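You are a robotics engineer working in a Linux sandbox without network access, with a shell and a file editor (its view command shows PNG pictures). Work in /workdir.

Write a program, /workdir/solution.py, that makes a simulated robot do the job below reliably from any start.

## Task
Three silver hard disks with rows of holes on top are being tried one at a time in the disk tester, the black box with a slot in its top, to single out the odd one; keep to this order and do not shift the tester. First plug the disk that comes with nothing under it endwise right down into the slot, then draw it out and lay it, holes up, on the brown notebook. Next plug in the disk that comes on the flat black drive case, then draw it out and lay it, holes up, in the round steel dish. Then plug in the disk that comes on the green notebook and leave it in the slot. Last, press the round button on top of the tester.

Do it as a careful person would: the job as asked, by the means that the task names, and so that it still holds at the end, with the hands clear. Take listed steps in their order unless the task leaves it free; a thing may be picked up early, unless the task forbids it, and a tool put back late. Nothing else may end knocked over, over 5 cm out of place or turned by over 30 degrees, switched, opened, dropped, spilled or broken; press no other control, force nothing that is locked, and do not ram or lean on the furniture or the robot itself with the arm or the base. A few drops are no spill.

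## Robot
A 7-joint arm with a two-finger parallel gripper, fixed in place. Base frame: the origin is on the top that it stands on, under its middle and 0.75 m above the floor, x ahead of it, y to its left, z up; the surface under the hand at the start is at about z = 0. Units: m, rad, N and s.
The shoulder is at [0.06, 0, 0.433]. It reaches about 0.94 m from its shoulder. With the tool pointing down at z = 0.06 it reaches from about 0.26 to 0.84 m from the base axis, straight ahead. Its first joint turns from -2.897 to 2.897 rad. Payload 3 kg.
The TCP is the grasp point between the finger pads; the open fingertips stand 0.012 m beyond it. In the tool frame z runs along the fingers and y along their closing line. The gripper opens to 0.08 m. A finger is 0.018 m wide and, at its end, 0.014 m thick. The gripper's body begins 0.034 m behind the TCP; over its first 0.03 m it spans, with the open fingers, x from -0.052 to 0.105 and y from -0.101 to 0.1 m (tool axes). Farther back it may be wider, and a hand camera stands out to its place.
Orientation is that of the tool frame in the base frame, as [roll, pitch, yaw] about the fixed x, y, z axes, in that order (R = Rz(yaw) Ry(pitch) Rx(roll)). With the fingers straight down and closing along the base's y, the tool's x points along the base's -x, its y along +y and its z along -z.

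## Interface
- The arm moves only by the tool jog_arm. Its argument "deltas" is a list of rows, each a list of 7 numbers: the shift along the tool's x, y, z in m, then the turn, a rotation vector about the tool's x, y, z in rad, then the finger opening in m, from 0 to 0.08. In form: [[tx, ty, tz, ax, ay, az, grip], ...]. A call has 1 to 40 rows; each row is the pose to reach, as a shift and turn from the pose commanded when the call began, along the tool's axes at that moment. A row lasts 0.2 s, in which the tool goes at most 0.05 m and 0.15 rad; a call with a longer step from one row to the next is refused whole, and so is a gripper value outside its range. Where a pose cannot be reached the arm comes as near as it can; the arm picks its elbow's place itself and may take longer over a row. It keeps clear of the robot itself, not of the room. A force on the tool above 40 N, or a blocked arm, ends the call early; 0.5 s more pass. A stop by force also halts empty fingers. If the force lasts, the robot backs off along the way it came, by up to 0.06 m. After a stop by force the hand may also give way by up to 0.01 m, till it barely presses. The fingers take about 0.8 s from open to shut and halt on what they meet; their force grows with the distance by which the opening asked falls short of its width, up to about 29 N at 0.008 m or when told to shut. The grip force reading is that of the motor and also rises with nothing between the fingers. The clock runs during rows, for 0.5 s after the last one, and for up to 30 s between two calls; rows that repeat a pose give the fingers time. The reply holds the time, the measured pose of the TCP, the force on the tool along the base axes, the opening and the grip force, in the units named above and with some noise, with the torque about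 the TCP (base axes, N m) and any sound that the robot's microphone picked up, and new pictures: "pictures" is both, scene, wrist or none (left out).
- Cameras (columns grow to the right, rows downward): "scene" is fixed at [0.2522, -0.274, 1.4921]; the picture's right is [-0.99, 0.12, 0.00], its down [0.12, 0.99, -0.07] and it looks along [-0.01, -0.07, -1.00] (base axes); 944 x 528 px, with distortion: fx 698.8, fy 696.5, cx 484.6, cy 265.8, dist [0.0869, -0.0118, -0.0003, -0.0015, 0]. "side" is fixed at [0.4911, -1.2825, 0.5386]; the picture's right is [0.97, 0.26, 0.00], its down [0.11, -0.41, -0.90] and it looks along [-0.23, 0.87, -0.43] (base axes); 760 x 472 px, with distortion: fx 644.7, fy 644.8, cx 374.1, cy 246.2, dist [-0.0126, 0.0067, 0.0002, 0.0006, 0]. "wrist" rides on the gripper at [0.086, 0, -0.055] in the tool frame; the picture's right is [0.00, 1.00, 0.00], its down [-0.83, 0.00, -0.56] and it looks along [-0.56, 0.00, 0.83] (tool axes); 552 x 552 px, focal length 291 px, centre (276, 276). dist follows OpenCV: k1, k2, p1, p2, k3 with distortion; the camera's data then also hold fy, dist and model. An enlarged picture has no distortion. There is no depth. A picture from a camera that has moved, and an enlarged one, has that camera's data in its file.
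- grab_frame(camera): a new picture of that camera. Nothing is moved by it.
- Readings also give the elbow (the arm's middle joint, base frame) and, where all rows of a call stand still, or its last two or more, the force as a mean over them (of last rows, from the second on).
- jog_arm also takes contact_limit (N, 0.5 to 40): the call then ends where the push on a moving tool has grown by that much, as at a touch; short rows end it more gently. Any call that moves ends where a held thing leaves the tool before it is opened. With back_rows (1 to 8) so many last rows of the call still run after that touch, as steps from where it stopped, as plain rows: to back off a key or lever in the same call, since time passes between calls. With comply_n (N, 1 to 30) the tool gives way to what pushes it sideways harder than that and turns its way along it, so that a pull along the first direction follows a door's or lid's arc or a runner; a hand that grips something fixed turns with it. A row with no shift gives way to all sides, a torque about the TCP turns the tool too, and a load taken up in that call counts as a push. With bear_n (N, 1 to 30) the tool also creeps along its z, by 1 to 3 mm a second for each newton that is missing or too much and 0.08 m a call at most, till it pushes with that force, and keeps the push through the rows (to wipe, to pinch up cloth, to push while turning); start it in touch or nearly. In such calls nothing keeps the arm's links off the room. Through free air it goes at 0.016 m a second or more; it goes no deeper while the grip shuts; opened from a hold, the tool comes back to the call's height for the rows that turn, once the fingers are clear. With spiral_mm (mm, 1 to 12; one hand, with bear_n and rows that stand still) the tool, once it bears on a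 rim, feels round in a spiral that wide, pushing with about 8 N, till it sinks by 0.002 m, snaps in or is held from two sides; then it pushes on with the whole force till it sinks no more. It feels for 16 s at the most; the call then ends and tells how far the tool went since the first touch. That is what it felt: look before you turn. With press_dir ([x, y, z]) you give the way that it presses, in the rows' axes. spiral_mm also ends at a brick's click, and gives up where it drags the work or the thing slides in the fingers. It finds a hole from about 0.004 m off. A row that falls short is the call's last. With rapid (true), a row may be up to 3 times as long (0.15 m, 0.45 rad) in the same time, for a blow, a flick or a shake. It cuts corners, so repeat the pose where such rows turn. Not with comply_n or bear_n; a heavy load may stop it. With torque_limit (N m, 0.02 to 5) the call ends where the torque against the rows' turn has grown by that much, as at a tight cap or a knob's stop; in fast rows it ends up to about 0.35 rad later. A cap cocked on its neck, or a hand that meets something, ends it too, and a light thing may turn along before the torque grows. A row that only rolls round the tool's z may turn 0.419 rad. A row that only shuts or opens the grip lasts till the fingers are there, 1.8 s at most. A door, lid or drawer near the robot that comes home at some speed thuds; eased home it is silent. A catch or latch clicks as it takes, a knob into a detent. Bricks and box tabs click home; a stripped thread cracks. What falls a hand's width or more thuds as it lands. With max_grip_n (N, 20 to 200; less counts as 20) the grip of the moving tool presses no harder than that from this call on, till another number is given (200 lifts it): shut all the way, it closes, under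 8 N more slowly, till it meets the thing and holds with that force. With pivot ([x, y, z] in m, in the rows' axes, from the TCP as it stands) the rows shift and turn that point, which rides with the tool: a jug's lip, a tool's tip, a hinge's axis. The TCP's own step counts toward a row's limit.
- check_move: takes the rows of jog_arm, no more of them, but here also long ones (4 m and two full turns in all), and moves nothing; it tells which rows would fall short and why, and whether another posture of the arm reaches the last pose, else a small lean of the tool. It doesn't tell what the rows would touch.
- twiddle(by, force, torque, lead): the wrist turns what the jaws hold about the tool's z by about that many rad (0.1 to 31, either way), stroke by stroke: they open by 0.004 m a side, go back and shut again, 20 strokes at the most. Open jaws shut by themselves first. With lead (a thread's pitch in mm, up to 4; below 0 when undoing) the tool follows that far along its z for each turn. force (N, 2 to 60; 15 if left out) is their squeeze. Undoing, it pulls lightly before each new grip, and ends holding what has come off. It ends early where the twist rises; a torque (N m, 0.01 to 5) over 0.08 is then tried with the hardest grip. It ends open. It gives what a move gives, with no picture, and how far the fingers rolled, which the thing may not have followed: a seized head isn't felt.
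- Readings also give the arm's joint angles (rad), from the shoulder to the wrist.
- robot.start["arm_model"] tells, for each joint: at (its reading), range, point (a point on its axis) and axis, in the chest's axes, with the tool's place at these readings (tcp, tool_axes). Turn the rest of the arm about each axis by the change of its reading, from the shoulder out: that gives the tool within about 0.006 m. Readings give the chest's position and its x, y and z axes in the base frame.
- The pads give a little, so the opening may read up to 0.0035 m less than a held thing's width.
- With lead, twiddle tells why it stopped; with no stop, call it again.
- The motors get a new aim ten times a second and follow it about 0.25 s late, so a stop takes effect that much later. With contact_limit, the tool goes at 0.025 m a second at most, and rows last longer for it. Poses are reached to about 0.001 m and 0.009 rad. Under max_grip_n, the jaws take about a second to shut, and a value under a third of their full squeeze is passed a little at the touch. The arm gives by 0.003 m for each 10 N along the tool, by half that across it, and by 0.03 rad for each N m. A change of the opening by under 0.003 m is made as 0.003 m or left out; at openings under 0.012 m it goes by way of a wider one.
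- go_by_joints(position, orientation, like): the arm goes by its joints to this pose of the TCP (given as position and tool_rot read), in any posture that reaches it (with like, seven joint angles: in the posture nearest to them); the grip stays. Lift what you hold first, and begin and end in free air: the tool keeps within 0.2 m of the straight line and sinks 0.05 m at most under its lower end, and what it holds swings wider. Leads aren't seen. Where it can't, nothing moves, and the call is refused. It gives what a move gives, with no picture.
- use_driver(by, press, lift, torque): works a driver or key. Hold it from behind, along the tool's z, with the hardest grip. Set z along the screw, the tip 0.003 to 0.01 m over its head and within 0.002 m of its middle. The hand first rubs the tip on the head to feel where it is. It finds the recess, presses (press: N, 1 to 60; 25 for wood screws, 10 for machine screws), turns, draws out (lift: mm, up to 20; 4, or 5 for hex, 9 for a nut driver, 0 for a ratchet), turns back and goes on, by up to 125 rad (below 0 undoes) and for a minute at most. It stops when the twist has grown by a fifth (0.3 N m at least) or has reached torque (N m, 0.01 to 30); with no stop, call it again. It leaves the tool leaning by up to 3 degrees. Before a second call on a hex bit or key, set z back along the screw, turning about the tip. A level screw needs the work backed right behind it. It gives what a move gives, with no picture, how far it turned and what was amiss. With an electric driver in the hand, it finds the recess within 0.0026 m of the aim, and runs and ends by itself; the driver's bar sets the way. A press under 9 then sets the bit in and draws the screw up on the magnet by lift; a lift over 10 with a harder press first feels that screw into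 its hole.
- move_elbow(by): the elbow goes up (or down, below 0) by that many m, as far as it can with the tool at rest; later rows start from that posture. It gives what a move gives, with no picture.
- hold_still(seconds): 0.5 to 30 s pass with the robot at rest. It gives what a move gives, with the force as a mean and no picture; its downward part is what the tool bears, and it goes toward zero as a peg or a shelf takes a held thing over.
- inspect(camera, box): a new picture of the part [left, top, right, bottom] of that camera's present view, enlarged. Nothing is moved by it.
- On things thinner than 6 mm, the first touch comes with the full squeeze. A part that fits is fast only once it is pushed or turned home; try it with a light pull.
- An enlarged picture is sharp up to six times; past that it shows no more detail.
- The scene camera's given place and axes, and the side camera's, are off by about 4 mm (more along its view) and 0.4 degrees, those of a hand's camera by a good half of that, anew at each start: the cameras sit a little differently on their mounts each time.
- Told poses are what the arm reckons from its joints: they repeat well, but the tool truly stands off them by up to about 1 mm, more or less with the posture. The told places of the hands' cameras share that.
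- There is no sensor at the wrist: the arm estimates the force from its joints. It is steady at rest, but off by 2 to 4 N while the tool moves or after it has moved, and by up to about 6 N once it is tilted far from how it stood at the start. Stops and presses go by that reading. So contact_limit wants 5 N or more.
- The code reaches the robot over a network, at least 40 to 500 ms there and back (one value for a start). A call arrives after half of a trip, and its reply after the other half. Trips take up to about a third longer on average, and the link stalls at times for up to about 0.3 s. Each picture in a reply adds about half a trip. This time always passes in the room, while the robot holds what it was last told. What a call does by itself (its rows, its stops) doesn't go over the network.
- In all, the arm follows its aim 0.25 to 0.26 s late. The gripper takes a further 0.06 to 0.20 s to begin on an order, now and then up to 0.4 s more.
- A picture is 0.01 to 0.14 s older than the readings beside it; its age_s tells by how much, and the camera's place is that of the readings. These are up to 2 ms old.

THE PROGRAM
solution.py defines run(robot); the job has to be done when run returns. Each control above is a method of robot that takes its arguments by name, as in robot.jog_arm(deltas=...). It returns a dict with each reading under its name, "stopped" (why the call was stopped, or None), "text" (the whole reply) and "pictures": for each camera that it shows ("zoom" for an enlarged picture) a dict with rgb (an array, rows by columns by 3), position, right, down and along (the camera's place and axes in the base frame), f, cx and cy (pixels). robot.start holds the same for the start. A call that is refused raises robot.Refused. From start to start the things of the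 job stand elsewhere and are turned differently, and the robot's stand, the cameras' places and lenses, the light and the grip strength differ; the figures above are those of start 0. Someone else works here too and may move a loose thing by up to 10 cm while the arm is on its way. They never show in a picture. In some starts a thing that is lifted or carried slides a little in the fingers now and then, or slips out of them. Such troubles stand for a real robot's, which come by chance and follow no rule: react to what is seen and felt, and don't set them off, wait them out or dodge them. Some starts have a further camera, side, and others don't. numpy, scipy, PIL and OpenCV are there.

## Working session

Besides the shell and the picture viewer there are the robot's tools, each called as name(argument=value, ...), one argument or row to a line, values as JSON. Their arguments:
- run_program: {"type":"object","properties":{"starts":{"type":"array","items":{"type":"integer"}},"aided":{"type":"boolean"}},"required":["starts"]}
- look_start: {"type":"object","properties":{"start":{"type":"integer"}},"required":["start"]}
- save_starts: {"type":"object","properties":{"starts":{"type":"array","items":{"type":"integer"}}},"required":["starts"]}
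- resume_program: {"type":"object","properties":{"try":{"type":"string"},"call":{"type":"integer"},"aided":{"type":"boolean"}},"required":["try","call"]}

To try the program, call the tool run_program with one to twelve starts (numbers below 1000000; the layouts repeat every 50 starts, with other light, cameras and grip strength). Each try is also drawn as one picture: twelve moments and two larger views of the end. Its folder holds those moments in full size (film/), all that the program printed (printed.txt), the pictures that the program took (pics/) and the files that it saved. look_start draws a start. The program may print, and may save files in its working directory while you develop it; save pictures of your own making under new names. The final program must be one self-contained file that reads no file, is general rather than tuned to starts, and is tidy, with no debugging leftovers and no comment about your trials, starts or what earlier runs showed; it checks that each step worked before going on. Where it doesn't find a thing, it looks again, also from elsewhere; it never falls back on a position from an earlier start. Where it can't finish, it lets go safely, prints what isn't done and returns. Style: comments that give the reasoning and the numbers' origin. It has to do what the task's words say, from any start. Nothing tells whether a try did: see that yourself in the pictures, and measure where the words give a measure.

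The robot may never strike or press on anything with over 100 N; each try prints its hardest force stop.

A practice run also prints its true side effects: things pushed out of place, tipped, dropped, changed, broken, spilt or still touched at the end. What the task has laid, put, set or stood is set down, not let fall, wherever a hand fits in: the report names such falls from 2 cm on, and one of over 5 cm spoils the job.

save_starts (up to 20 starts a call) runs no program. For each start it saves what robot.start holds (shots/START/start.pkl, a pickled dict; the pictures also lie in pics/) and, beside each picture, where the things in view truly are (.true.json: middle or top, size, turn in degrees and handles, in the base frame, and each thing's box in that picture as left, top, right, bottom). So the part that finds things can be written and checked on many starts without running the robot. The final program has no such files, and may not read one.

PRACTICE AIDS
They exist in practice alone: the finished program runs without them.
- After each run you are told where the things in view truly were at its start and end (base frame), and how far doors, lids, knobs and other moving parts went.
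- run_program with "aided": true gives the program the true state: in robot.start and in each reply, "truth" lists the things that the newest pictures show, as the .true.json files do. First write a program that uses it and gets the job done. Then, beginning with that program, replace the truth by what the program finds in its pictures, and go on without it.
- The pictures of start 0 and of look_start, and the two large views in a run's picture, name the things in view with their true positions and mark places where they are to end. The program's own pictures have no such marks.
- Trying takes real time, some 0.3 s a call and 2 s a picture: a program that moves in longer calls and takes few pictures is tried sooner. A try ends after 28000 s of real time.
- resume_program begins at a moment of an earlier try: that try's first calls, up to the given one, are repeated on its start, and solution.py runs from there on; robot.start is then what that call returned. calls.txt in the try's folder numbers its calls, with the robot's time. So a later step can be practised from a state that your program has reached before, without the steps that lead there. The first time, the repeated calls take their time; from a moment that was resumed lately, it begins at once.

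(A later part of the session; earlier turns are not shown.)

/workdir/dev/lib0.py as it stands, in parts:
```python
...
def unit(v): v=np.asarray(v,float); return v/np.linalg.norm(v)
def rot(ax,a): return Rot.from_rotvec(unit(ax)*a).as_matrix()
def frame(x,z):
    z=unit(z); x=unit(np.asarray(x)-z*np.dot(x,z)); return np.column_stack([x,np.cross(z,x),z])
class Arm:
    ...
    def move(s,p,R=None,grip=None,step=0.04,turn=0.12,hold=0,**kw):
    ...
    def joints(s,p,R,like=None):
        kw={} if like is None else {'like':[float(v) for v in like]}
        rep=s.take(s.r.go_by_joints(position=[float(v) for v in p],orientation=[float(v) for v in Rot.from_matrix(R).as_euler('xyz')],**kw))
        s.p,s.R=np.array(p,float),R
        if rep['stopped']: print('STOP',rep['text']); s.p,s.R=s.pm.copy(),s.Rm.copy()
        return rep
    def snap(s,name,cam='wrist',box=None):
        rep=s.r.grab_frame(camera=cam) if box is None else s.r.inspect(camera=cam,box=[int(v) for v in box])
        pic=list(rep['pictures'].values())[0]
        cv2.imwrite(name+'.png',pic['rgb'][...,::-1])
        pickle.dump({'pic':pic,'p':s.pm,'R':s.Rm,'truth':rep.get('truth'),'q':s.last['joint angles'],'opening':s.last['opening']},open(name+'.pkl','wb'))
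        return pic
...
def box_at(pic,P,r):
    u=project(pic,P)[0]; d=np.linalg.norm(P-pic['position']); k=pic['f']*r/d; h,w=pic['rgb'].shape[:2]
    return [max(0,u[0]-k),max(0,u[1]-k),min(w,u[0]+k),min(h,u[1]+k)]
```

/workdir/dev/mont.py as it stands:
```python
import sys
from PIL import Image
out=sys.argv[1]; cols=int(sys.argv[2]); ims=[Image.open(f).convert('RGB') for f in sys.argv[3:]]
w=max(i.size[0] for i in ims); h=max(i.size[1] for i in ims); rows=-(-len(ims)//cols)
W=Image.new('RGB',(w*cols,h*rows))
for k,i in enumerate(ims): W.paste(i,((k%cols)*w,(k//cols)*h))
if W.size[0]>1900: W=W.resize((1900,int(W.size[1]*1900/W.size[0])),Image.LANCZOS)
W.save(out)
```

View /tmp/a.png

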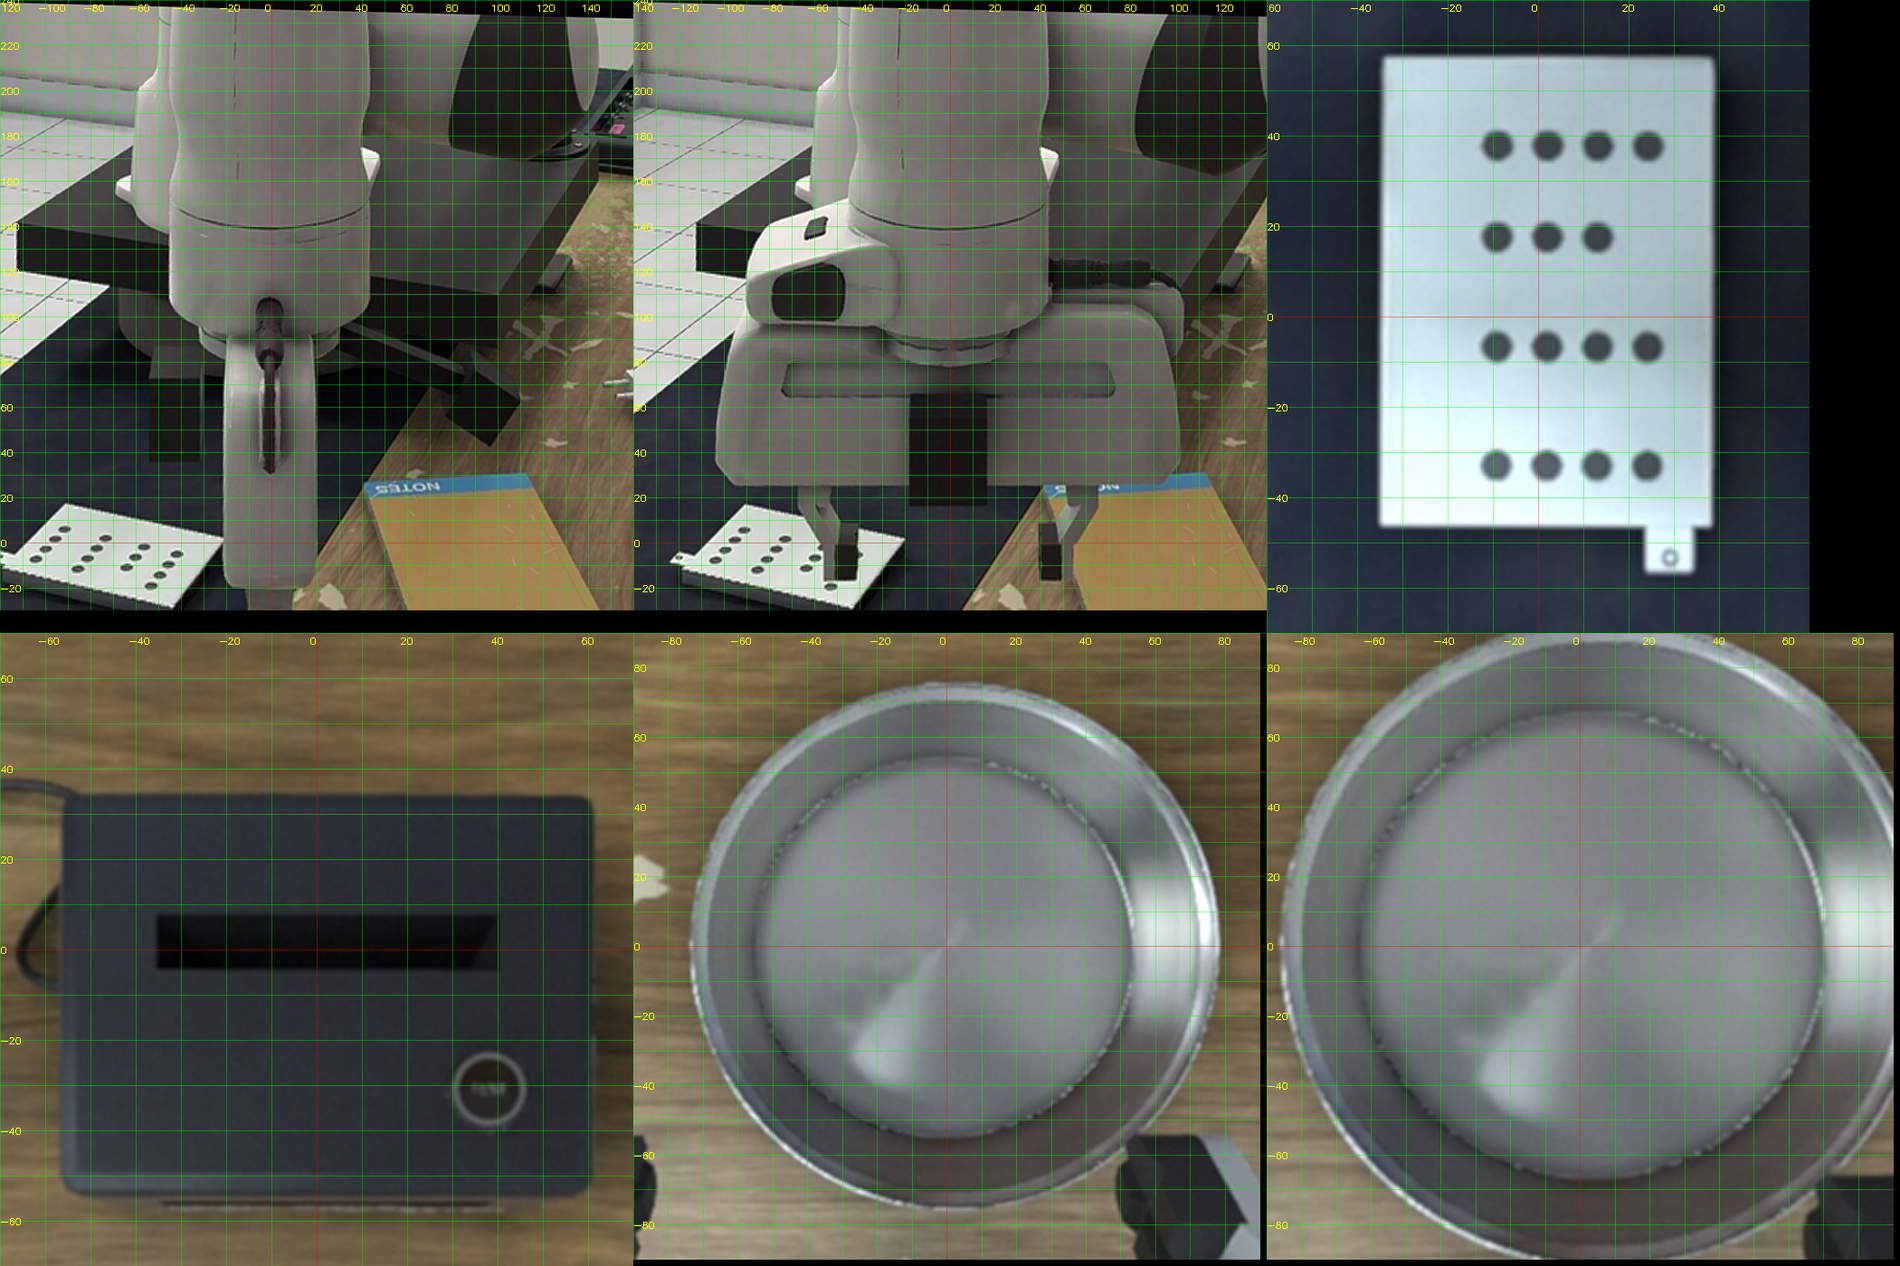

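```bash
cd /workdir; cat > dev/util.py <<'E'
import numpy as np, pickle, json, glob, cv2
X,Y,Z=np.eye(3)
def truth(s):
    seen={}
    for f in glob.glob(f'/workdir/shots/{s}/pics/*.true.json'):
        for t in json.load(open(f))['things']:
            seen[(t['name'],tuple(t.get('centre',t.get('top'))))]=t
    return [seen[k] for k in sorted(seen)]
def start(s): return pickle.load(open(f'/workdir/shots/{s}/start.pkl','rb'))
def bench(s):
    bay=[t for t in truth(s) if t['name']=='disk tester bay'][0]; a=np.radians(bay['yaw'])
    return np.array(bay['top'][:2]+[0.]),np.array([np.cos(a),np.sin(a),0]),np.array([-np.sin(a),np.cos(a),0])
def project(pic,P):
    d=np.atleast_2d(P)-pic['position']; c=d@np.array([pic['right'],pic['down'],pic['along']]).T
    x,y=c[:,0]/c[:,2],c[:,1]/c[:,2]
    if 'dist' in pic:
        k1,k2,p1,p2,k3=pic['dist']; r=np.minimum(x*x+y*y,2); g=1+k1*r+k2*r*r+k3*r**3
        x,y=x*g+2*p1*x*y+p2*(r+2*x*x),y*g+p1*(r+2*y*y)+2*p2*x*y
    return np.column_stack([pic['cx']+pic['f']*x,pic['cy']+pic.get('fy',pic['f'])*y])
def rect(pic,o,ex,ey,xr,yr,res):
    xs=np.arange(xr[0],xr[1],res); ys=np.arange(yr[1],yr[0],-res)
    G=np.array(o)+xs[None,:,None]*ex+ys[:,None,None]*ey
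    uv=project(pic,G.reshape(-1,3)).reshape(len(ys),len(xs),2).astype(np.float32)
    return cv2.remap(pic['rgb'],uv[...,0]-.5,uv[...,1]-.5,cv2.INTER_CUBIC)[...,::-1].copy(),xs,ys
def grid(im,xs,ys,st=0.01):
    res=xs[1]-xs[0]
    for k in range(-100,100):
        v=k*st
        if xs[0]<=v<=xs[-1]:
            c=int(round((v-xs[0])/res)); im[:,c]=(im[:,c]*0.7+np.array([0,70,0] if k else [0,0,100])).clip(0,255)
            if k%2==0: cv2.putText(im,str(int(round(v*1000))),(c-8,12),0,0.35,(0,255,255))
        if ys[-1]<=v<=ys[0]:
            c=int(round((ys[0]-v)/res)); im[c]=(im[c]*0.7+np.array([0,70,0] if k else [0,0,100])).clip(0,255)
            if k%2==0: cv2.putText(im,str(int(round(v*1000))),(0,c+4),0,0.35,(0,255,255))
    return im
E
python3 - <<'E'
import sys; sys.path.insert(0,'/workdir/dev')
from util import *
ims=[]
for s,z in [(6,0.323),(4,0.323),(4,0.0),(4,0.1)]:
    o,ex,ey=bench(s); d=start(s)
    cv2.imwrite(f'/tmp/r{len(ims)}.png',grid(*rect(d['pictures']['scene'],o+Z*z,ex,ey,(-0.7,0.5),(-0.7,0.25),0.0013),st=0.05)); ims.append(0)
E
python3 dev/mont.py /tmp/a.png 2 /tmp/r0.png /tmp/r1.png /tmp/r2.png /tmp/r3.png
```

```text
(no output)
```

View /tmp/a.png

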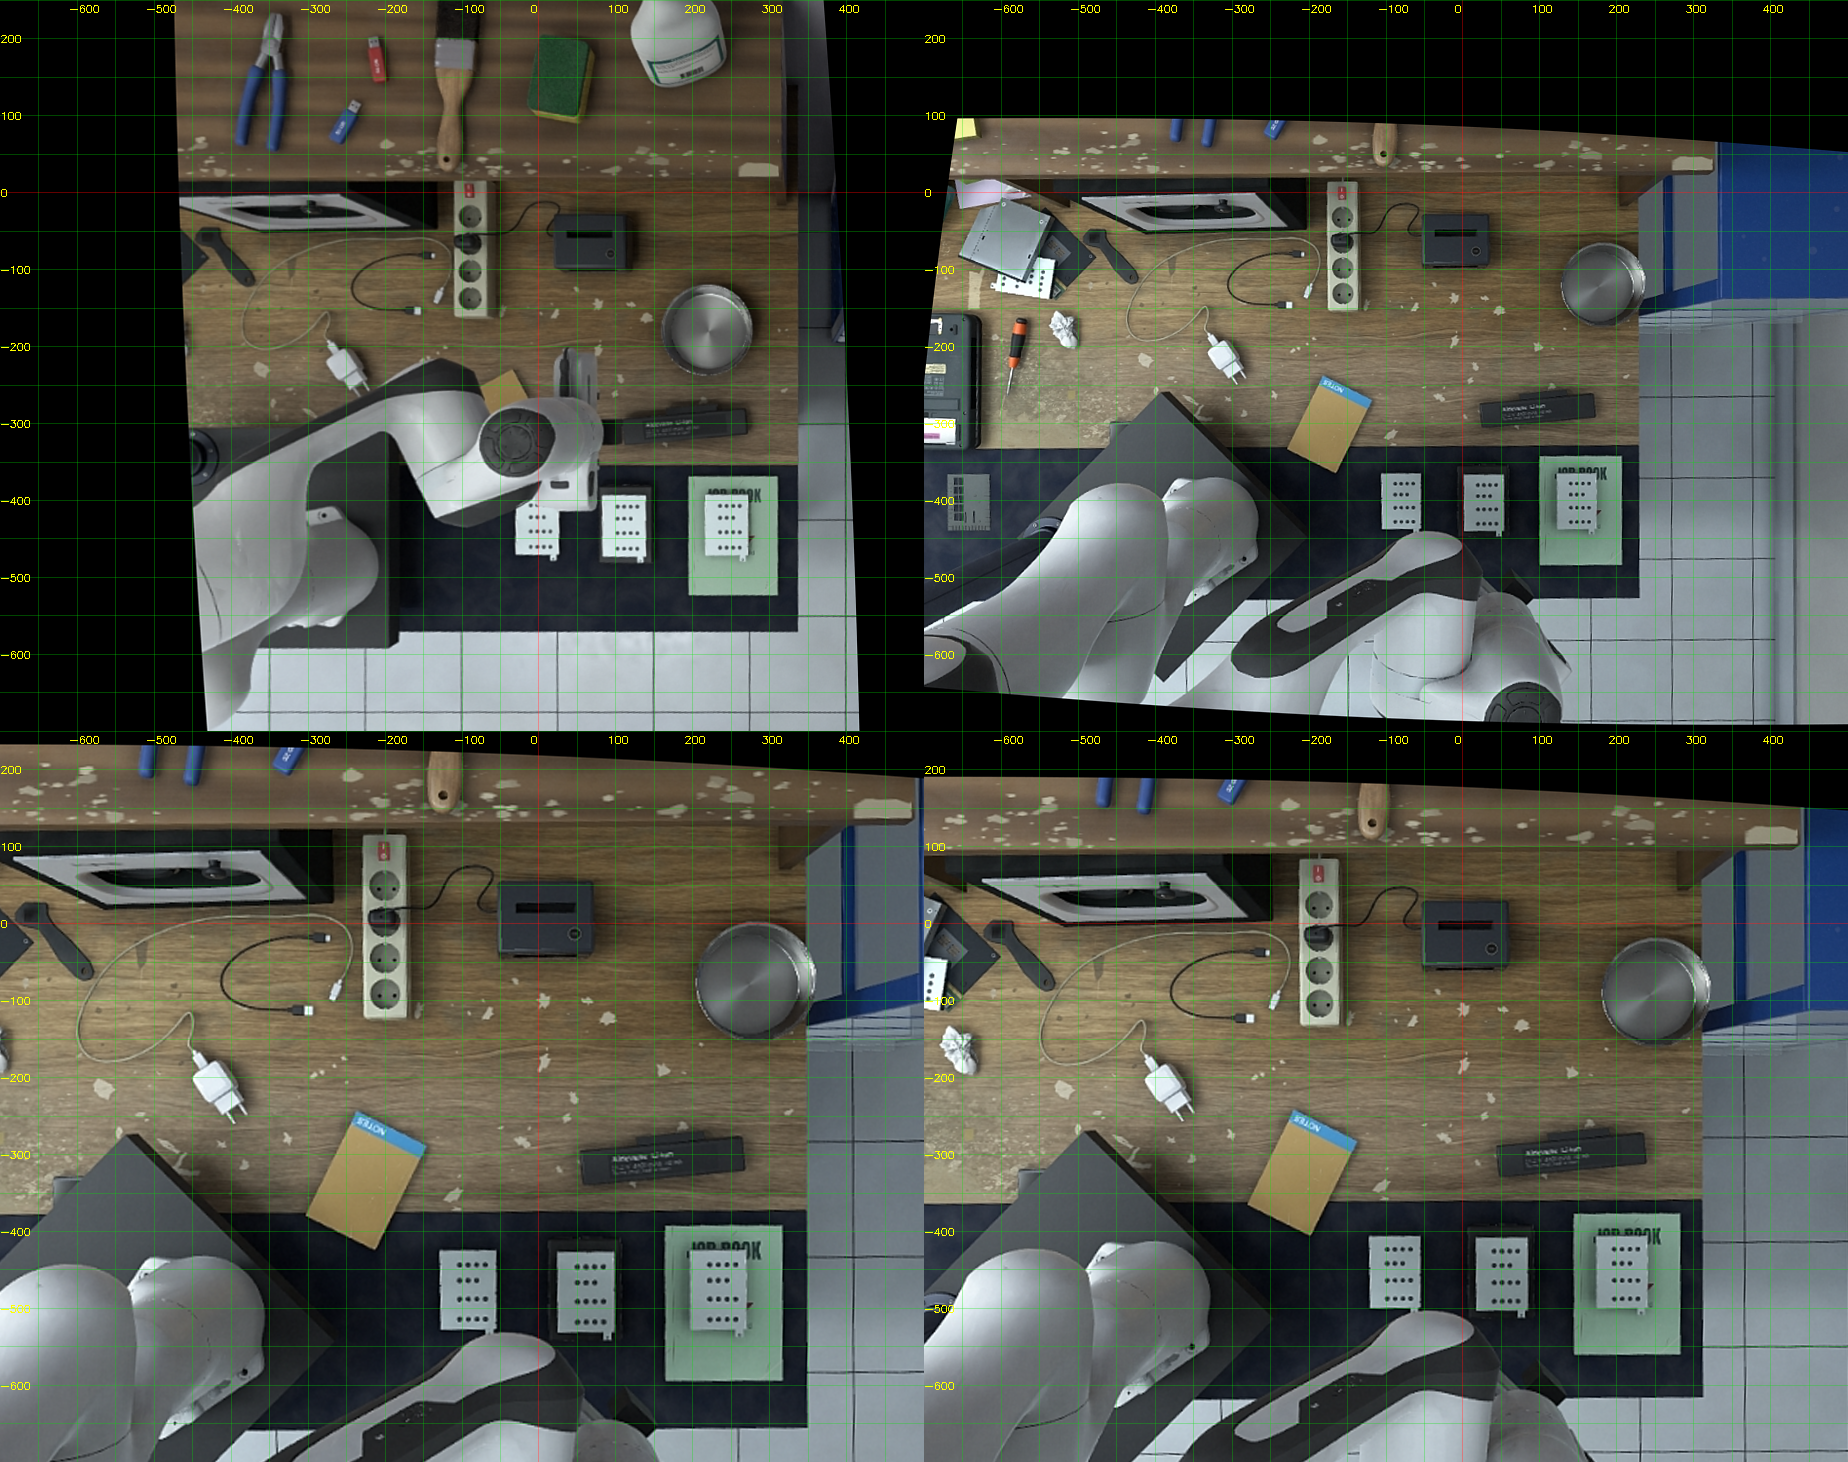

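```bash
cd /workdir; cat > dev/kin.py <<'E'
def pose(R,p):
    T=np.eye(4); T[:3,:3]=R; T[:3,3]=p; return T
def shift(v): return pose(np.eye(3),v)
def inv(T): return pose(T[:3,:3].T,-T[:3,:3].T@T[:3,3])
def apply(T,P): return np.asarray(P)@T[:3,:3].T+T[:3,3]
class Kin:
    def __init__(s,start):
        m=start['arm_model']; C=np.array(start['chest axes']).T; c=np.array(start['chest position'])
        s.at=np.array(m['at']); s.lo,s.hi=np.array(m['range']).T
        s.pts=np.array(m['point'])@C.T+c; s.ax=np.array([unit(C@a) for a in m['axis']])
        s.tcp=C@m['tcp']+c; s.R0=Rot.from_matrix(C@np.array(m['tool_axes']).T).as_matrix()
        s.K=np.array([np.cross(np.eye(3),a) for a in s.ax])
    def fk(s,Q):
        Q=np.atleast_2d(Q); n=len(Q); R=np.tile(np.eye(3),(n,1,1)); t=np.zeros((n,3)); P=np.empty((n,7,3)); A=np.empty((n,7,3))
        for j in range(7):
            P[:,j]=R@s.pts[j]+t; A[:,j]=R@s.ax[j]
            d=(Q[:,j]-s.at[j])[:,None,None]
            R=R@(np.eye(3)+np.sin(d)*s.K[j]+(1-np.cos(d))*(s.K[j]@s.K[j])); t=P[:,j]-R@s.pts[j]
        return R@s.tcp+t,R@s.R0,P,A
    def ik(s,T,Q,its=40):
        Q=np.array(np.atleast_2d(Q),float)
        for _ in range(its):
            p,R,P,A=s.fk(Q)
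            e=np.hstack([T[:3,3]-p,0.3*Rot.from_matrix(T[:3,:3]@R.transpose(0,2,1)).as_rotvec()])
            err=np.linalg.norm(e,axis=1)
            if err.max()<1e-4: break
            J=np.concatenate([np.cross(A,p[:,None]-P),0.3*A],2)
            dq=(J@np.linalg.solve(J.transpose(0,2,1)@J+(1e-4+0.02*err)[:,None,None]*np.eye(6),e[...,None]))[...,0]
            Q=np.clip(Q+dq/np.maximum(1,np.abs(dq).max(1,keepdims=True)/0.4),s.lo+0.03,s.hi-0.03)
        return Q,err<5e-4
E
cat > dev/t_kin.py <<'E'
import sys,time; sys.path.insert(0,'/workdir/dev')
from lib0 import *
import util
exec(open('/workdir/dev/kin.py').read())
def grasp(th,yd):
    t=np.radians(th); h=0.012*np.cos(t)+0.009*np.sin(t)+0.001-0.010
    return pose(frame(-(np.cos(t)*Y+np.sin(t)*Z),-np.cos(t)*Z+np.sin(t)*Y),[0,yd,h])
if __name__=='__main__':
  for s in [6,1,0,17]:
    st=util.start(s); k=Kin(st); o,ex,ey=util.bench(s); B=pose(np.column_stack([ex,ey,Z]),o)
    print(s,k.fk(st['joint angles'])[0],st['position'])
    rng=np.random.default_rng(0); seeds=rng.uniform(k.lo,k.hi,(300,7)); seeds[:,1]=rng.uniform(-0.3,1.3,300); seeds[:,2]=rng.uniform(-1.3,1.3,300); seeds[:,0]=rng.uniform(-2,2,300)
    G=grasp(20,-0.025)
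    slot=B@pose(np.column_stack([-X,-Z,-Y]),[0,-0.005,0.071])
    for name,T in [('d1',B@shift([-0.1,-0.48,0.01])@G),('d3',B@shift([0.22,-0.48,0.017])@G),('slot',slot@G)]:
        t=time.time(); Q,ok=k.ik(T,seeds); Q=Q[ok]; Q=Q[(np.abs(Q[:,2])<1.5)&(Q[:,1]>-0.5)]; Q=Q[np.argsort(Q[:,2])]
        print(name,len(Q),time.time()-t,np.linalg.det(T[:3,:3]))
        for q in Q[::max(1,len(Q)//6)]: print('   ',q,'elbow',apply(inv(B),k.fk(q)[2][0,3]),'wrist',apply(inv(B),k.fk(q)[2][0,4]))
E
python3 dev/t_kin.py
```

```text
6 [[0.5136 0.2227 0.2853]] [0.5137, 0.2223, 0.2848]
d1 198 0.03983139991760254 1.0
    [ 1.6519  1.5481 -0.9169  2.698   2.3155  1.6025 -2.7165] elbow [-0.3506 -0.2086  0.39  ] wrist [-0.1363 -0.5003  0.2373]
    [ 0.3595  0.6842 -0.2046  2.5692  1.9057  0.5002 -3.2962] elbow [-0.1387 -0.4534  0.6269] wrist [-0.0865 -0.4939  0.2397]
    [-0.148   0.697   0.2149  2.5262  1.9118  0.2247 -3.4726] elbow [-0.1258 -0.5517  0.6236] wrist [-0.0714 -0.4974  0.2384]
    [-0.6902  0.9236  0.3515  2.2964 -2.8323 -0.1141  0.8103] elbow [-0.1417 -0.6984  0.5618] wrist [-0.0362 -0.6327  0.1892]
    [-0.6508  0.91    0.4682  2.2965  2.8323 -0.1141  1.5521] elbow [-0.1332 -0.679   0.5689] wrist [-0.012  -0.5772  0.2094]
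    [-0.6117  0.8769  0.5223  2.3603  2.4246 -0.084   2.0469] elbow [-0.1303 -0.6622  0.5802] wrist [-0.0218 -0.5378  0.2237]
d3 139 0.039222002029418945 1.0
    [ 0.9824  1.6979 -1.2449  1.7205  1.9968  1.5247 -2.3998] elbow [-0.153  -0.3154  0.3667] wrist [ 0.1605 -0.5147  0.2391]
    [ 0.3667  1.018  -0.3962  1.7204  1.1458  0.7605 -2.4001] elbow [-0.0904 -0.449   0.5342] wrist [ 0.1605 -0.5147  0.2391]
    [ 0.0251  0.9499 -0.019   1.7616  0.7466  0.5526 -2.2228] elbow [-0.0852 -0.524   0.5498] wrist [ 0.15   -0.5255  0.2352]
    [-0.2182  0.964   0.2218  1.7943  0.3849  0.4556 -2.0097] elbow [-0.088  -0.5785  0.5472] wrist [ 0.1403 -0.5406  0.2297]
    [-0.4351  1.0216  0.4163  1.8078 -0.0242  0.4237 -1.744 ] elbow [-0.096  -0.6301  0.5337] wrist [ 0.1332 -0.5615  0.2221]
    [-0.7875  1.2435  0.7493  1.7579 -0.7788  0.5652 -1.2801] elbow [-0.1256 -0.7163  0.4774] wrist [ 0.1356 -0.5994  0.2083]
    [-1.0957  1.6979  1.162   1.7016 -1.4363  0.99   -1.0544] elbow [-0.1815 -0.7705  0.3604] wrist [ 0.1434 -0.6166  0.202 ]
slot 128 0.04084897041320801 1.0
    [ 1.7812  1.3906 -0.9737  2.0147  2.8323  1.5316  0.9276] elbow [-0.3902 -0.2035  0.444 ] wrist [-0.0705 -0.1869  0.2163]
    [ 1.2049  0.9337 -0.4397  1.9531  2.3847  1.2141  0.489 ] elbow [-0.2506 -0.2639  0.561 ] wrist [-0.0414 -0.1783  0.2397]
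    [ 0.7739  0.8642 -0.0019  1.9154  2.2025  0.9868  0.31  ] elbow [-0.1798 -0.3247  0.5755] wrist [-0.0269 -0.1762  0.2455]
    [0.4329 0.9183 0.3563 1.8851 2.0722 0.7871 0.1834] elbow [-0.1317 -0.3789  0.5635] wrist [-0.0161 -0.1753  0.2481]
    [-0.0054  1.5198  0.68    1.6666 -1.4562 -0.546  -3.2429] elbow [-0.071  -0.4799  0.3851] wrist [-0.0089 -0.2349  0.0844]
    [-0.0878  1.5901  0.7642  1.6753 -1.5297 -0.4539 -3.2725] elbow [-0.0715 -0.5008  0.3674] wrist [-0.0115 -0.2348  0.0847]
    [-0.2759  1.6948  1.2561  1.7861  1.5518 -0.0731 -0.1802] elbow [-0.0701 -0.5392  0.3686] wrist [ 0.0158 -0.1753  0.2481]
1 [[ 0.4018 -0.219   0.2815]] [0.4022, -0.2198, 0.2818]
d1 168 0.04042816162109375 0.9999999999999999
    [ 0.6293  1.502  -0.9626  2.6271  2.1824  1.5591 -2.871 ] elbow [-0.2912 -0.1837  0.4077] wrist [-0.1236 -0.4962  0.2388]
    [-0.9704  0.9019 -0.2822  2.4527 -1.4866 -0.546  -0.5146] elbow [-0.1196 -0.565   0.5668] wrist [-0.1433 -0.6478  0.1837]
    [-1.4132  0.8646  0.0661  2.4502 -1.6661 -0.2412 -0.5051] elbow [-0.1663 -0.656   0.5754] wrist [-0.1425 -0.6482  0.1835]
    [-1.5041  0.9298  0.3     2.2096 -2.8323 -0.2098  0.7482] elbow [-0.1652 -0.6673  0.5588] wrist [-0.0401 -0.6363  0.1878]
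    [-1.5465  0.9437  0.4737  2.2097  2.8323 -0.2098  1.4398] elbow [-0.1649 -0.6668  0.559 ] wrist [-0.0128 -0.5865  0.2059]
    [-1.5887  0.9419  0.6091  2.2977  2.2855 -0.2095  2.0469] elbow [-0.1683 -0.6676  0.5642] wrist [-0.0219 -0.5379  0.2237]
d3 123 0.03990507125854492 0.9999999999999999
    [ 0.0703  1.6979 -1.2533  1.6292  1.9596  1.5249 -2.4298] elbow [-0.145  -0.3049  0.3674] wrist [ 0.1625 -0.5133  0.2396]
    [-0.3599  1.1277 -0.581   1.6237  1.2602  0.9235 -2.4497] elbow [-0.1018 -0.3989  0.5062] wrist [ 0.1638 -0.5122  0.24  ]
    [-0.6063  1.0224 -0.279   1.6487  0.9673  0.7367 -2.3557] elbow [-0.0973 -0.4547  0.5301] wrist [ 0.1577 -0.5174  0.2381]
    [-0.8396  0.9869 -0.0174  1.6789  0.6707  0.6079 -2.2158] elbow [-0.0988 -0.5059  0.5384] wrist [ 0.1497 -0.5262  0.2349]
    [-1.1657  1.022   0.3131  1.7137  0.1569  0.5059 -1.9138] elbow [-0.1096 -0.5795  0.5309] wrist [ 0.1371 -0.5481  0.227 ]
    [-1.3239  1.0783  0.464   1.7139 -0.1466  0.5053 -1.7232] elbow [-0.1195 -0.6168  0.5174] wrist [ 0.133  -0.5633  0.2214]
    [-1.7628  1.4597  0.9631  1.6377 -1.0767  0.7998 -1.2341] elbow [-0.1727 -0.7147  0.4212] wrist [ 0.137  -0.6032  0.2069]
slot 121 0.03980088233947754 0.9999999999999999
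    [ 0.9658  1.4288 -0.9996  2.0758  2.8323  1.6435  0.928 ] elbow [-0.3966 -0.1614  0.4336] wrist [-0.0704 -0.1868  0.2163]
    [ 0.5976  1.0412 -0.6896  2.0327  2.4645  1.4218  0.5934] elbow [-0.2991 -0.1981  0.5377] wrist [-0.0492 -0.1799  0.2353]
    [ 0.1536  0.8613 -0.2572  1.9913  2.228   1.1673  0.3835] elbow [-0.2183 -0.2648  0.5784] wrist [-0.0329 -0.177   0.2434]
    [-0.2023  0.8459  0.104   1.9639  2.0878  0.9712  0.2651] elbow [-0.1693 -0.3204  0.5811] wrist [-0.0231 -0.1758  0.2466]
    [-0.6472  0.9791  0.5725  1.9281  1.9029  0.673   0.1246] elbow [-0.1155 -0.4021  0.5517] wrist [-0.011  -0.175   0.2488]
    [-0.7625  1.0542  0.6995  1.9174  1.8419  0.5705  0.0852] elbow [-0.1028 -0.4277  0.5342] wrist [-0.0075 -0.1749  0.2492]
    [-1.1522  1.5874  1.1817  1.9059  1.3766  0.0114  0.0435] elbow [-0.0856 -0.5297  0.3964] wrist [-0.0039 -0.1748  0.2494]
0 [[ 0.2384 -0.3767  0.3445]] [0.2387, -0.3756, 0.344]
d1 132 0.03911471366882324 1.0
    [-0.2517  1.4455 -0.957   2.6269  2.132   1.5129 -2.9569] elbow [-0.2549 -0.1774  0.4253] wrist [-0.1163 -0.4945  0.2395]
    [-1.0939  0.7584 -0.4656  2.5548  1.7859  0.6782 -3.2624] elbow [-0.1421 -0.3787  0.6116] wrist [-0.0895 -0.4936  0.2398]
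    [-2.1357  0.8638 -0.0319  2.4383 -1.6933 -0.3152 -0.4912] elbow [-0.153  -0.6296  0.5755] wrist [-0.1415 -0.6487  0.1834]
    [-2.3232  0.9228  0.257   2.2234 -2.7371 -0.2226  0.5913] elbow [-0.1664 -0.6599  0.56  ] wrist [-0.0509 -0.6444  0.185 ]
    [-2.4155  0.8055  0.3684  2.7255 -0.19   -0.1679 -1.945 ] elbow [-0.1909 -0.6607  0.5963] wrist [-0.182  -0.5456  0.2209]
    [-2.4505  0.8381  0.6025  2.6638  0.8013 -0.1627 -2.7728] elbow [-0.1851 -0.6564  0.5937] wrist [-0.1318 -0.4986  0.238 ]
d3 89 0.039431095123291016 1.0
    [-0.7296  1.6979 -1.2536  1.6518  1.9563  1.5372 -2.4646] elbow [-0.1346 -0.291   0.3673] wrist [ 0.1648 -0.5113  0.2404]
    [-1.0571  1.1961 -0.7262  1.6394  1.3917  1.0314 -2.5084] elbow [-0.097  -0.3621  0.4912] wrist [ 0.1678 -0.5091  0.2412]
    [-1.353   1.03   -0.3543  1.6646  1.0402  0.7789 -2.4171] elbow [-0.0902 -0.4309  0.5293] wrist [ 0.1616 -0.5139  0.2395]
    [-1.5898  0.9793 -0.0858  1.6939  0.7533  0.6377 -2.2901] elbow [-0.0918 -0.483   0.5409] wrist [ 0.1537 -0.5213  0.2367]
    [-1.8704  0.9867  0.2044  1.7284  0.3493  0.5272 -2.0619] elbow [-0.1004 -0.5451  0.5398] wrist [ 0.1423 -0.5368  0.2311]
    [-2.0674  1.036   0.3925  1.7393  0.0007  0.4992 -1.8439] elbow [-0.1116 -0.5904  0.5283] wrist [ 0.1352 -0.5535  0.225 ]
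    [-2.5075  1.3439  0.852   1.6779 -0.904   0.7049 -1.3253] elbow [-0.1602 -0.6912  0.451 ] wrist [ 0.1346 -0.5959  0.2096]
slot 97 0.038930654525756836 1.0
    [ 0.1928  1.4201 -0.9959  2.1354  2.8323  1.6851  0.9094] elbow [-0.393  -0.1435  0.436 ] wrist [-0.0695 -0.1865  0.2175]
    [-0.2687  0.9703 -0.6203  2.0825  2.4018  1.4046  0.5174] elbow [-0.2742 -0.1948  0.5561] wrist [-0.0435 -0.1788  0.2386]
    [-0.5341  0.8616 -0.3682  2.0584  2.2658  1.2529  0.3955] elbow [-0.2265 -0.2356  0.5803] wrist [-0.0339 -0.1772  0.2431]
    [-0.8387  0.8157 -0.0685  2.035   2.145   1.0889  0.2898] elbow [-0.1828 -0.2827  0.5895] wrist [-0.0252 -0.1761  0.246 ]
    [-1.4485  0.9445  0.5532  1.9889  1.9146  0.7088  0.1037] elbow [-0.11   -0.3908  0.5612] wrist [-0.0091 -0.175   0.249 ]
    [-1.7335  1.5035  0.6729  1.7531 -1.6102 -0.546  -3.1958] elbow [-0.076  -0.4712  0.3897] wrist [-0.0046 -0.235   0.0842]
    [-1.7774  1.2167  0.9128  1.958   1.7244  0.3747 -0.011 ] elbow [-0.0791 -0.4706  0.4951] wrist [ 0.001  -0.1748  0.2495]
17 [[ 0.3971 -0.2791  0.2545]] [0.3967, -0.279, 0.2546]
d1 124 0.039114952087402344 1.0
    [-0.2712  1.6979 -0.993   2.6027  2.2008  1.7442 -2.9615] elbow [-0.2506 -0.1419  0.3481] wrist [-0.1158 -0.4944  0.2394]
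    [-1.4068  0.7217 -0.3408  2.5201  1.6204  0.5706 -3.3122] elbow [-0.1316 -0.4035  0.6187] wrist [-0.0851 -0.4943  0.2395]
    [-1.7762  0.6772 -0.0231  2.5208  1.5043  0.3552 -3.3094] elbow [-0.1432 -0.4753  0.6275] wrist [-0.0853 -0.4942  0.2395]
    [-2.386   0.9359  0.2267  2.1431 -2.8323 -0.3063  0.6055] elbow [-0.179  -0.6271  0.5556] wrist [-0.0499 -0.6438  0.1851]
    [-2.7793  0.8797  0.3877  2.5538 -1.2295  0.0896 -1.2425] elbow [-0.267  -0.6821  0.5755] wrist [-0.1834 -0.6025  0.2001]
    [-2.4368  0.7646  0.4845  2.6215  0.8213 -0.0265 -2.8661] elbow [-0.1945 -0.6018  0.6104] wrist [-0.124  -0.4962  0.2388]
    [ 2.6265  1.5332  0.8738  2.5373 -1.8041  1.0017 -1.1758] elbow [-0.5012 -0.7276  0.3918] wrist [-0.1813 -0.6077  0.1982]
d3 88 0.03926253318786621 1.0
    [-0.8364  1.6979 -1.2588  1.6082  1.9259  1.5482 -2.5217] elbow [-0.1167 -0.2703  0.3677] wrist [ 0.1688 -0.5085  0.2413]
    [-1.1569  1.2062 -0.7205  1.6003  1.3479  1.052  -2.5489] elbow [-0.0872 -0.3421  0.4876] wrist [ 0.1708 -0.5072  0.2418]
    [-1.4279  1.0507 -0.3721  1.6254  1.0119  0.8213 -2.4581] elbow [-0.0861 -0.4052  0.5232] wrist [ 0.1644 -0.5117  0.2402]
    [-1.6542  0.9973 -0.1101  1.6533  0.732   0.6868 -2.3359] elbow [-0.0915 -0.4548  0.5354] wrist [ 0.1565 -0.5185  0.2377]
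    [-1.966   1.0053  0.219   1.6887  0.2831  0.5715 -2.0859] elbow [-0.1067 -0.5227  0.5342] wrist [ 0.1434 -0.5351  0.2317]
    [-2.1527  1.0555  0.4032  1.6957 -0.0412  0.5529 -1.8871] elbow [-0.1209 -0.5646  0.5226] wrist [ 0.1363 -0.5501  0.2262]
    [-2.5895  1.3789  0.8858  1.6339 -0.9244  0.7736 -1.4015] elbow [-0.1774 -0.659   0.4419] wrist [ 0.1332 -0.5898  0.2117]
slot 97 0.03965926170349121 1.0
    [ 0.1771  1.4448 -1.0045  2.2359  2.8323  1.8107  0.8856] elbow [-0.3873 -0.0935  0.4286] wrist [-0.0682 -0.1858  0.2192]
    [-0.2823  0.9662 -0.6738  2.1803  2.364   1.5094  0.4807] elbow [-0.2676 -0.1493  0.5594] wrist [-0.0407 -0.1781  0.2402]
    [-0.5867  0.8303 -0.396   2.1533  2.2056  1.3255  0.3484] elbow [-0.2156 -0.2005  0.5899] wrist [-0.03   -0.1765  0.2446]
    [-0.8939  0.7781 -0.1021  2.132   2.0879  1.1572  0.2544] elbow [-0.1759 -0.2509  0.6003] wrist [-0.0221 -0.1757  0.2469]
    [-1.5831  0.9173  0.5789  2.0889  1.8376  0.728   0.0825] elbow [-0.1062 -0.3784  0.5702] wrist [-0.0072 -0.1748  0.2493]
    [-1.8648  1.4896  0.6633  1.8293 -1.7325 -0.546  -3.165 ] elbow [-0.0784 -0.4641  0.3937] wrist [-0.002  -0.2349  0.0841]
    [-1.8605  1.1322  0.8633  2.0709  1.6807  0.4547  0.0155] elbow [-0.0858 -0.4481  0.5186] wrist [-0.0013 -0.1747  0.2495]
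```

```bash
cd /workdir; cat > dev/exp2.py <<'E'
def grasp(th,yd,gap=0.001):
    t=np.radians(th); h=0.012*np.cos(t)+0.009*np.sin(t)+gap-0.010
    return pose(frame(-(np.cos(t)*Y+np.sin(t)*Z),-np.cos(t)*Z+np.sin(t)*Y),[0,yd,h])
def short(rep): 
    return f"t={rep['t']} p={rep['position']} r={rep['tool_rot']} F={rep['force']} M={rep['ft_torque']} o={rep['opening']} g={rep['grasp_force']} q={rep['joint angles']} stop={rep['stopped']} "+' | '.join(l for l in rep['text'].split('\n') if not l.startswith(('t:','position','tool_rot','force','ft_t','opening','grasp_f','joint','elbow','chest')))
def disks(a):
    rep=a.r.grab_frame(camera='scene')
    print('   truth',[(t['name'][:11],t.get('centre'),t.get('yaw'),t.get('tilt')) for t in rep['truth'] if t['name'] in('spare disk','disk tester')])
def run(robot):
    a=Arm(robot); k=Kin(robot.start)
    B=shift([0.45,0.53,0]); sd=robot.start['pictures']['side']
    def go(T,seed):
        Q,ok=k.ik(T,seed); print('like',Q[0],ok); print(short(a.joints(T[:3,3],T[:3,:3],Q[0])))
    def mv(T,**kw): 
        rep=a.move(T[:3,3],T[:3,:3],**kw); print(short(rep)); return rep
    D=B@shift([-0.1,-0.48,0.01]); G=grasp(20,-0.025)
    s1=[0.9,0.9,-0.55,2.6,1.95,0.9,-3.1]
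    for i,(th,yaw,dz,dy) in enumerate([(-25,0,0.10,0.05),(0,0,0.07,0.02),(0,40,0.07,0.02),(20,0,0.06,-0.01)]):
        T=D@pose(rot(Z,np.radians(yaw)),[0,0,0])@shift([0,dy,dz])@grasp(th,-0.025)
        go(T,s1); a.snap(f'c{i}')
    mv(D@shift([0,0,0.02])@G); a.snap('pre')
    mv(D@G,step=0.004,contact_limit=6); a.snap('at'); a.snap('at_side','side',box_at(sd,a.pm,0.08))
    mv(D@G,grip=0,hold=2); 
    mv(D@shift([0,0,0.08])@G,step=0.02); print(short(robot.hold_still(seconds=0.5))); a.snap('held'); a.snap('heldz','wrist',[126,180,426,480]);  a.snap('held_side','side',box_at(sd,a.pm,0.08)); disks(a)
    slot=B@pose(np.column_stack([-X,-Z,-Y]),[0,-0.005,0.071])
    mv(shift([0,0.1,0.14])@D@G)
    go(shift([0,-0.10,0.07])@slot@G,[1.0,0.9,-0.2,1.95,2.3,1.1,0.4]); a.snap('h0')
    mv(shift([0,0.02,0.055])@slot@G); a.snap('h1'); a.snap('h1z','wrist',[126,180,426,480])
    mv(shift([0,0,0.042])@slot@G); a.snap('h2'); a.snap('h2z','wrist',[126,180,426,480]); a.snap('h2_side','side',box_at(sd,a.pm,0.1)); disks(a)
    print(short(robot.hold_still(seconds=0.5)))
    for z in [0.033,0.025,0.015,0.008,0.004,0.002,0,-0.002,-0.004]:
        rep=mv(shift([0,0,z])@slot@G,step=0.003,contact_limit=12); print(short(robot.hold_still(seconds=0.5)))
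        if rep['stopped']: break
    a.snap('in'); a.snap('inz','wrist',[126,180,426,480]); a.snap('in_side','side',box_at(sd,a.pm,0.1)); disks(a)
E
cat dev/lib0.py dev/kin.py dev/exp2.py > solution.py
```

```text
(no output)
```

run_program(
  starts=[6],
  aided=true,
)

```text
start 6: the program crashed; ended at 19 s after 22 calls; force stops 0; side effects: spare disk is still touched; picture: runs/004_start6/film.png
truly, at the start (base frame, m): spare disk middle [0.35, 0.045, 0.005], turned 90.0 degrees; disk tester bay top [0.45, 0.53, 0.02], turned 0.0 degrees; brown notebook middle [0.265, 0.232, 0.004], turned -62.0 degrees; spare disk middle [0.5, 0.045, 0.021], turned 90.0 degrees; steel parts dish middle [0.64, 0.375, 0.021], turned 171.0 degrees; spare disk middle [0.67, 0.045, 0.012], turned 90.0 degrees; test button middle [0.485, 0.498, 0.055], slid to -0.0 (shut 0.0, open 0.002); laptop battery middle [0.6, 0.22, 0.009], turned 5.0 degrees; external drive middle [0.5, 0.05, 0.008], turned 0.0 degrees; brown notebook cover middle [0.265, 0.232, 0.008], turned to -0.0 degrees (shut 0.0, open 180.0); green notebook cover middle [0.68, 0.03, 0.007], turned to -0.0 degrees (shut 0.0, open 180.0); green notebook middle [0.68, 0.03, 0.003], turned 0.0 degrees; disk tester middle [0.45, 0.52, 0.028], turned 0.0 degrees
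truly, at the end (base frame, m): spare disk middle [0.35, 0.145, 0.145], turned 90.0 degrees; disk tester bay top [0.45, 0.53, 0.02], turned 0.0 degrees; brown notebook middle [0.265, 0.232, 0.004], turned -62.0 degrees; spare disk middle [0.5, 0.045, 0.021], turned 90.0 degrees; steel parts dish middle [0.64, 0.375, 0.021], turned 171.0 degrees; spare disk middle [0.67, 0.045, 0.012], turned 90.0 degrees; test button middle [0.485, 0.498, 0.055], slid to -0.0 (shut 0.0, open 0.002); brown notebook cover middle [0.265, 0.232, 0.008], turned to -0.0 degrees (shut 0.0, open 180.0); external drive middle [0.5, 0.05, 0.008], turned 0.0 degrees; laptop battery middle [0.6, 0.22, 0.009], turned 5.0 degrees; green notebook cover middle [0.68, 0.03, 0.007], turned to -0.0 degrees (shut 0.0, open 180.0); green notebook middle [0.68, 0.03, 0.003], turned 0.0 degrees; small white plug middle [0.181, 0.434, 0.004], turned 154.0 degrees; black usb plug middle [0.138, 0.411, 0.004], turned -92.0 degrees; usb charger middle [0.038, 0.304, 0.014], turned -146.0 degrees; black power adapter middle [0.25, 0.517, 0.039], turned 0.0 degrees
truly, parts that move: test button slides from 0 (shut) to 2 (open) mm: -0 at the start, -0 to -0 on the way, -0 at the end; brown notebook cover turns from 0 (shut) to 180 (open) degrees: -0 at the start, -0 to -0 on the way, -0 at the end; green notebook cover turns from 0 (shut) to 180 (open) degrees: -0 at the start, -0 to -0 on the way, -0 at the end
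 -0.26, -0.07] o=0.08 g=0.0 q=[0.902, 0.759, -0.646, 2.649, 1.922, 0.801, -3.121] stop=None 
t=12.1 p=[0.3499, 0.0253, 0.015] r=[-3.138, 0.349, -1.569] F=[-0.5, 0.2, -0.4] M=[0.02, -0.26, 0.09] o=0.08 g=0.0 q=[0.876, 0.831, -0.606, 2.606, 1.972, 0.824, -3.149] stop=None 
t=14.2 p=[0.35, 0.0253, 0.015] r=[-3.138, 0.349, -1.569] F=[-0.6, 0.5, -0.5] M=[0.01, -0.29, 0.08] o=0.0713 g=41.9 q=[0.876, 0.831, -0.606, 2.606, 1.974, 0.824, -3.149] stop=None mean force: [-0.54, 0.35, -0.36]
t=15.6 p=[0.3494, 0.0248, 0.0956] r=[-3.138, 0.347, -1.569] F=[-1.7, -1.4, -1.8] M=[0.09, -0.09, -0.24] o=0.0713 g=41.9 q=[0.979, 0.501, -0.77, 2.765, 1.721, 0.682, -3.0] stop=None 
t=16.7 p=[0.3495, 0.0249, 0.0953] r=[-3.138, 0.349, -1.569] F=[-1.7, -1.3, -1.6] M=[0.08, -0.09, -0.24] o=0.0713 g=42.0 q=[0.979, 0.503, -0.77, 2.765, 1.723, 0.682, -3.0] stop=None mean force: [-1.81, -1.3, -1.64]
   truth [('spare disk', [0.349, 0.045, 0.085], 90.0, 0), ('spare disk', [0.5, 0.045, 0.021], 90.0, 0), ('spare disk', [0.67, 0.045, 0.012], 90.0, 0)]
t=18.5 p=[0.3502, 0.1253, 0.1554] r=[-3.138, 0.347, -1.569] F=[-1.3, -1.8, -3.1] M=[0.0, -0.43, -0.27] o=0.0713 g=42.2 q=[1.236, 0.164, -0.744, 2.833, 1.557, 0.41, -2.581] stop=None 
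like [ 0.9277  0.6027 -0.316   2.253   2.1262  1.1883  0.379 ] [ True]
Traceback (most recent call last):
  File "solution.py", line 103, in run
    go(shift([0,-0.10,0.07])@slot@G,[1.0,0.9,-0.2,1.95,2.3,1.1,0.4]); a.snap('h0')
    ~~^^^^^^^^^^^^^^^^^^^^^^^^^^^^^^^^^^^^^^^^^^^^^^^^^^^^^^^^^^^^^^
  File "solution.py", line 89, in go
    Q,ok=k.ik(T,seed); print('like',Q[0],ok); print(short(a.joints(T[:3,3],T[:3,:3],Q[0])))
                                                          ~~~~~~~~^^^^^^^^^^^^^^^^^^^^^^^
  File "solution.py", line 31, in joints
    rep=s.take(s.r.go_by_joints(position=[float(v) for v in p],orientation=[float(v) for v in Rot.from_matrix(R).as_euler('xyz')],**kw))
               ~~~~~~~~~~~~~~~~^^^^^^^^^^^^^^^^^^^^^^^^^^^^^^^^^^^^^^^^^^^^^^^^^^^^^^^^^^^^^^^^^^^^^^^^^^^^^^^^^^^^^^^^^^^^^^^^^^^^^^^^
Refused: it found no way there; nothing moved
```

```bash
cd /workdir/runs/004_start6; head -12 printed.txt; cat calls.txt | cut -c1-150; python3 ../../dev/mont.py /tmp/a.png 3 c0.png c2.png c3.png held.png heldz.png at_side.png
```

```text
like [ 1.7358  0.7453 -0.8711  2.7766  0.9449  0.3534 -1.6248] [ True]
t=3.5 p=[0.3496, 0.0747, 0.1079] r=[3.14, -0.431, -1.567] F=[-1.6, -0.1, -1.7] M=[-0.19, 0.09, 0.1] o=0.08 g=0.0 q=[1.693, 0.709, -0.85, 2.787, 0.883, 0.318, -1.588] stop=None 
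like [ 1.2066  0.6072 -0.6524  2.7137  1.7751  0.3614 -2.7133] [ True]
t=6.0 p=[0.3502, 0.045, 0.0824] r=[-3.141, 0.0, -1.573] F=[-0.9, 0.3, -1.1] M=[-0.36, -0.05, 0.16] o=0.08 g=0.0 q=[1.178, 0.597, -0.628, 2.71, 1.773, 0.346, -2.719] stop=None 
like [ 1.3283  0.6687 -0.7513  2.7148  1.775   0.4468 -3.3694] [ True]
t=7.8 p=[0.3532, 0.0463, 0.0827] r=[-3.141, 0.002, -0.871] F=[-0.5, -1.4, -1.1] M=[0.06, -0.18, 0.08] o=0.08 g=0.0 q=[1.295, 0.653, -0.726, 2.712, 1.772, 0.426, -3.379] stop=None 
like [ 0.979   0.629  -0.7759  2.726   1.7857  0.7756 -3.0495] [ True]
t=9.3 p=[0.3503, 0.0152, 0.0759] r=[-3.138, 0.349, -1.569] F=[-1.8, -0.1, -1.4] M=[-0.18, -0.13, -0.2] o=0.08 g=0.2 q=[0.951, 0.611, -0.754, 2.726, 1.784, 0.754, -3.06] stop=None 
t=10.4 p=[0.3498, 0.0247, 0.0355] r=[-3.138, 0.349, -1.569] F=[-1.4, -2.5, -0.7] M=[0.15, -0.26, -0.07] o=0.08 g=0.0 q=[0.902, 0.759, -0.646, 2.649, 1.922, 0.801, -3.121] stop=None 
t=12.1 p=[0.3499, 0.0253, 0.015] r=[-3.138, 0.349, -1.569] F=[-0.5, 0.2, -0.4] M=[0.02, -0.26, 0.09] o=0.08 g=0.0 q=[0.876, 0.831, -0.606, 2.606, 1.972, 0.824, -3.149] stop=None 
t=14.2 p=[0.35, 0.0253, 0.015] r=[-3.138, 0.349, -1.569] F=[-0.6, 0.5, -0.5] M=[0.01, -0.29, 0.08] o=0.0713 g=41.9 q=[0.876, 0.831, -0.606, 2.606, 1.974, 0.824, -3.149] stop=None mean force: [-0.54, 0.35, -0.36]
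t=15.6 p=[0.3494, 0.0248, 0.0956] r=[-3.138, 0.347, -1.569] F=[-1.7, -1.4, -1.8] M=[0.09, -0.09, -0.24] o=0.0713 g=41.9 q=[0.979, 0.501, -0.77, 2.765, 1.721, 0.682, -3.0] stop=None 
1 3.5 s go_by_joints
2 3.6 s grab_frame
3 6.0 s go_by_joints
4 6.0 s grab_frame
5 7.8 s go_by_joints
6 7.8 s grab_frame
7 9.3 s go_by_joints
8 9.4 s grab_frame
9 10.4 s jog_arm
10 10.5 s grab_frame
11 12.1 s jog_arm
12 12.2 s grab_frame
13 12.4 s inspect
14 14.2 s jog_arm
15 15.6 s jog_arm
16 16.7 s hold_still
17 16.8 s grab_frame
18 16.9 s inspect
19 17.1 s inspect
20 17.3 s grab_frame
21 18.5 s jog_arm
```

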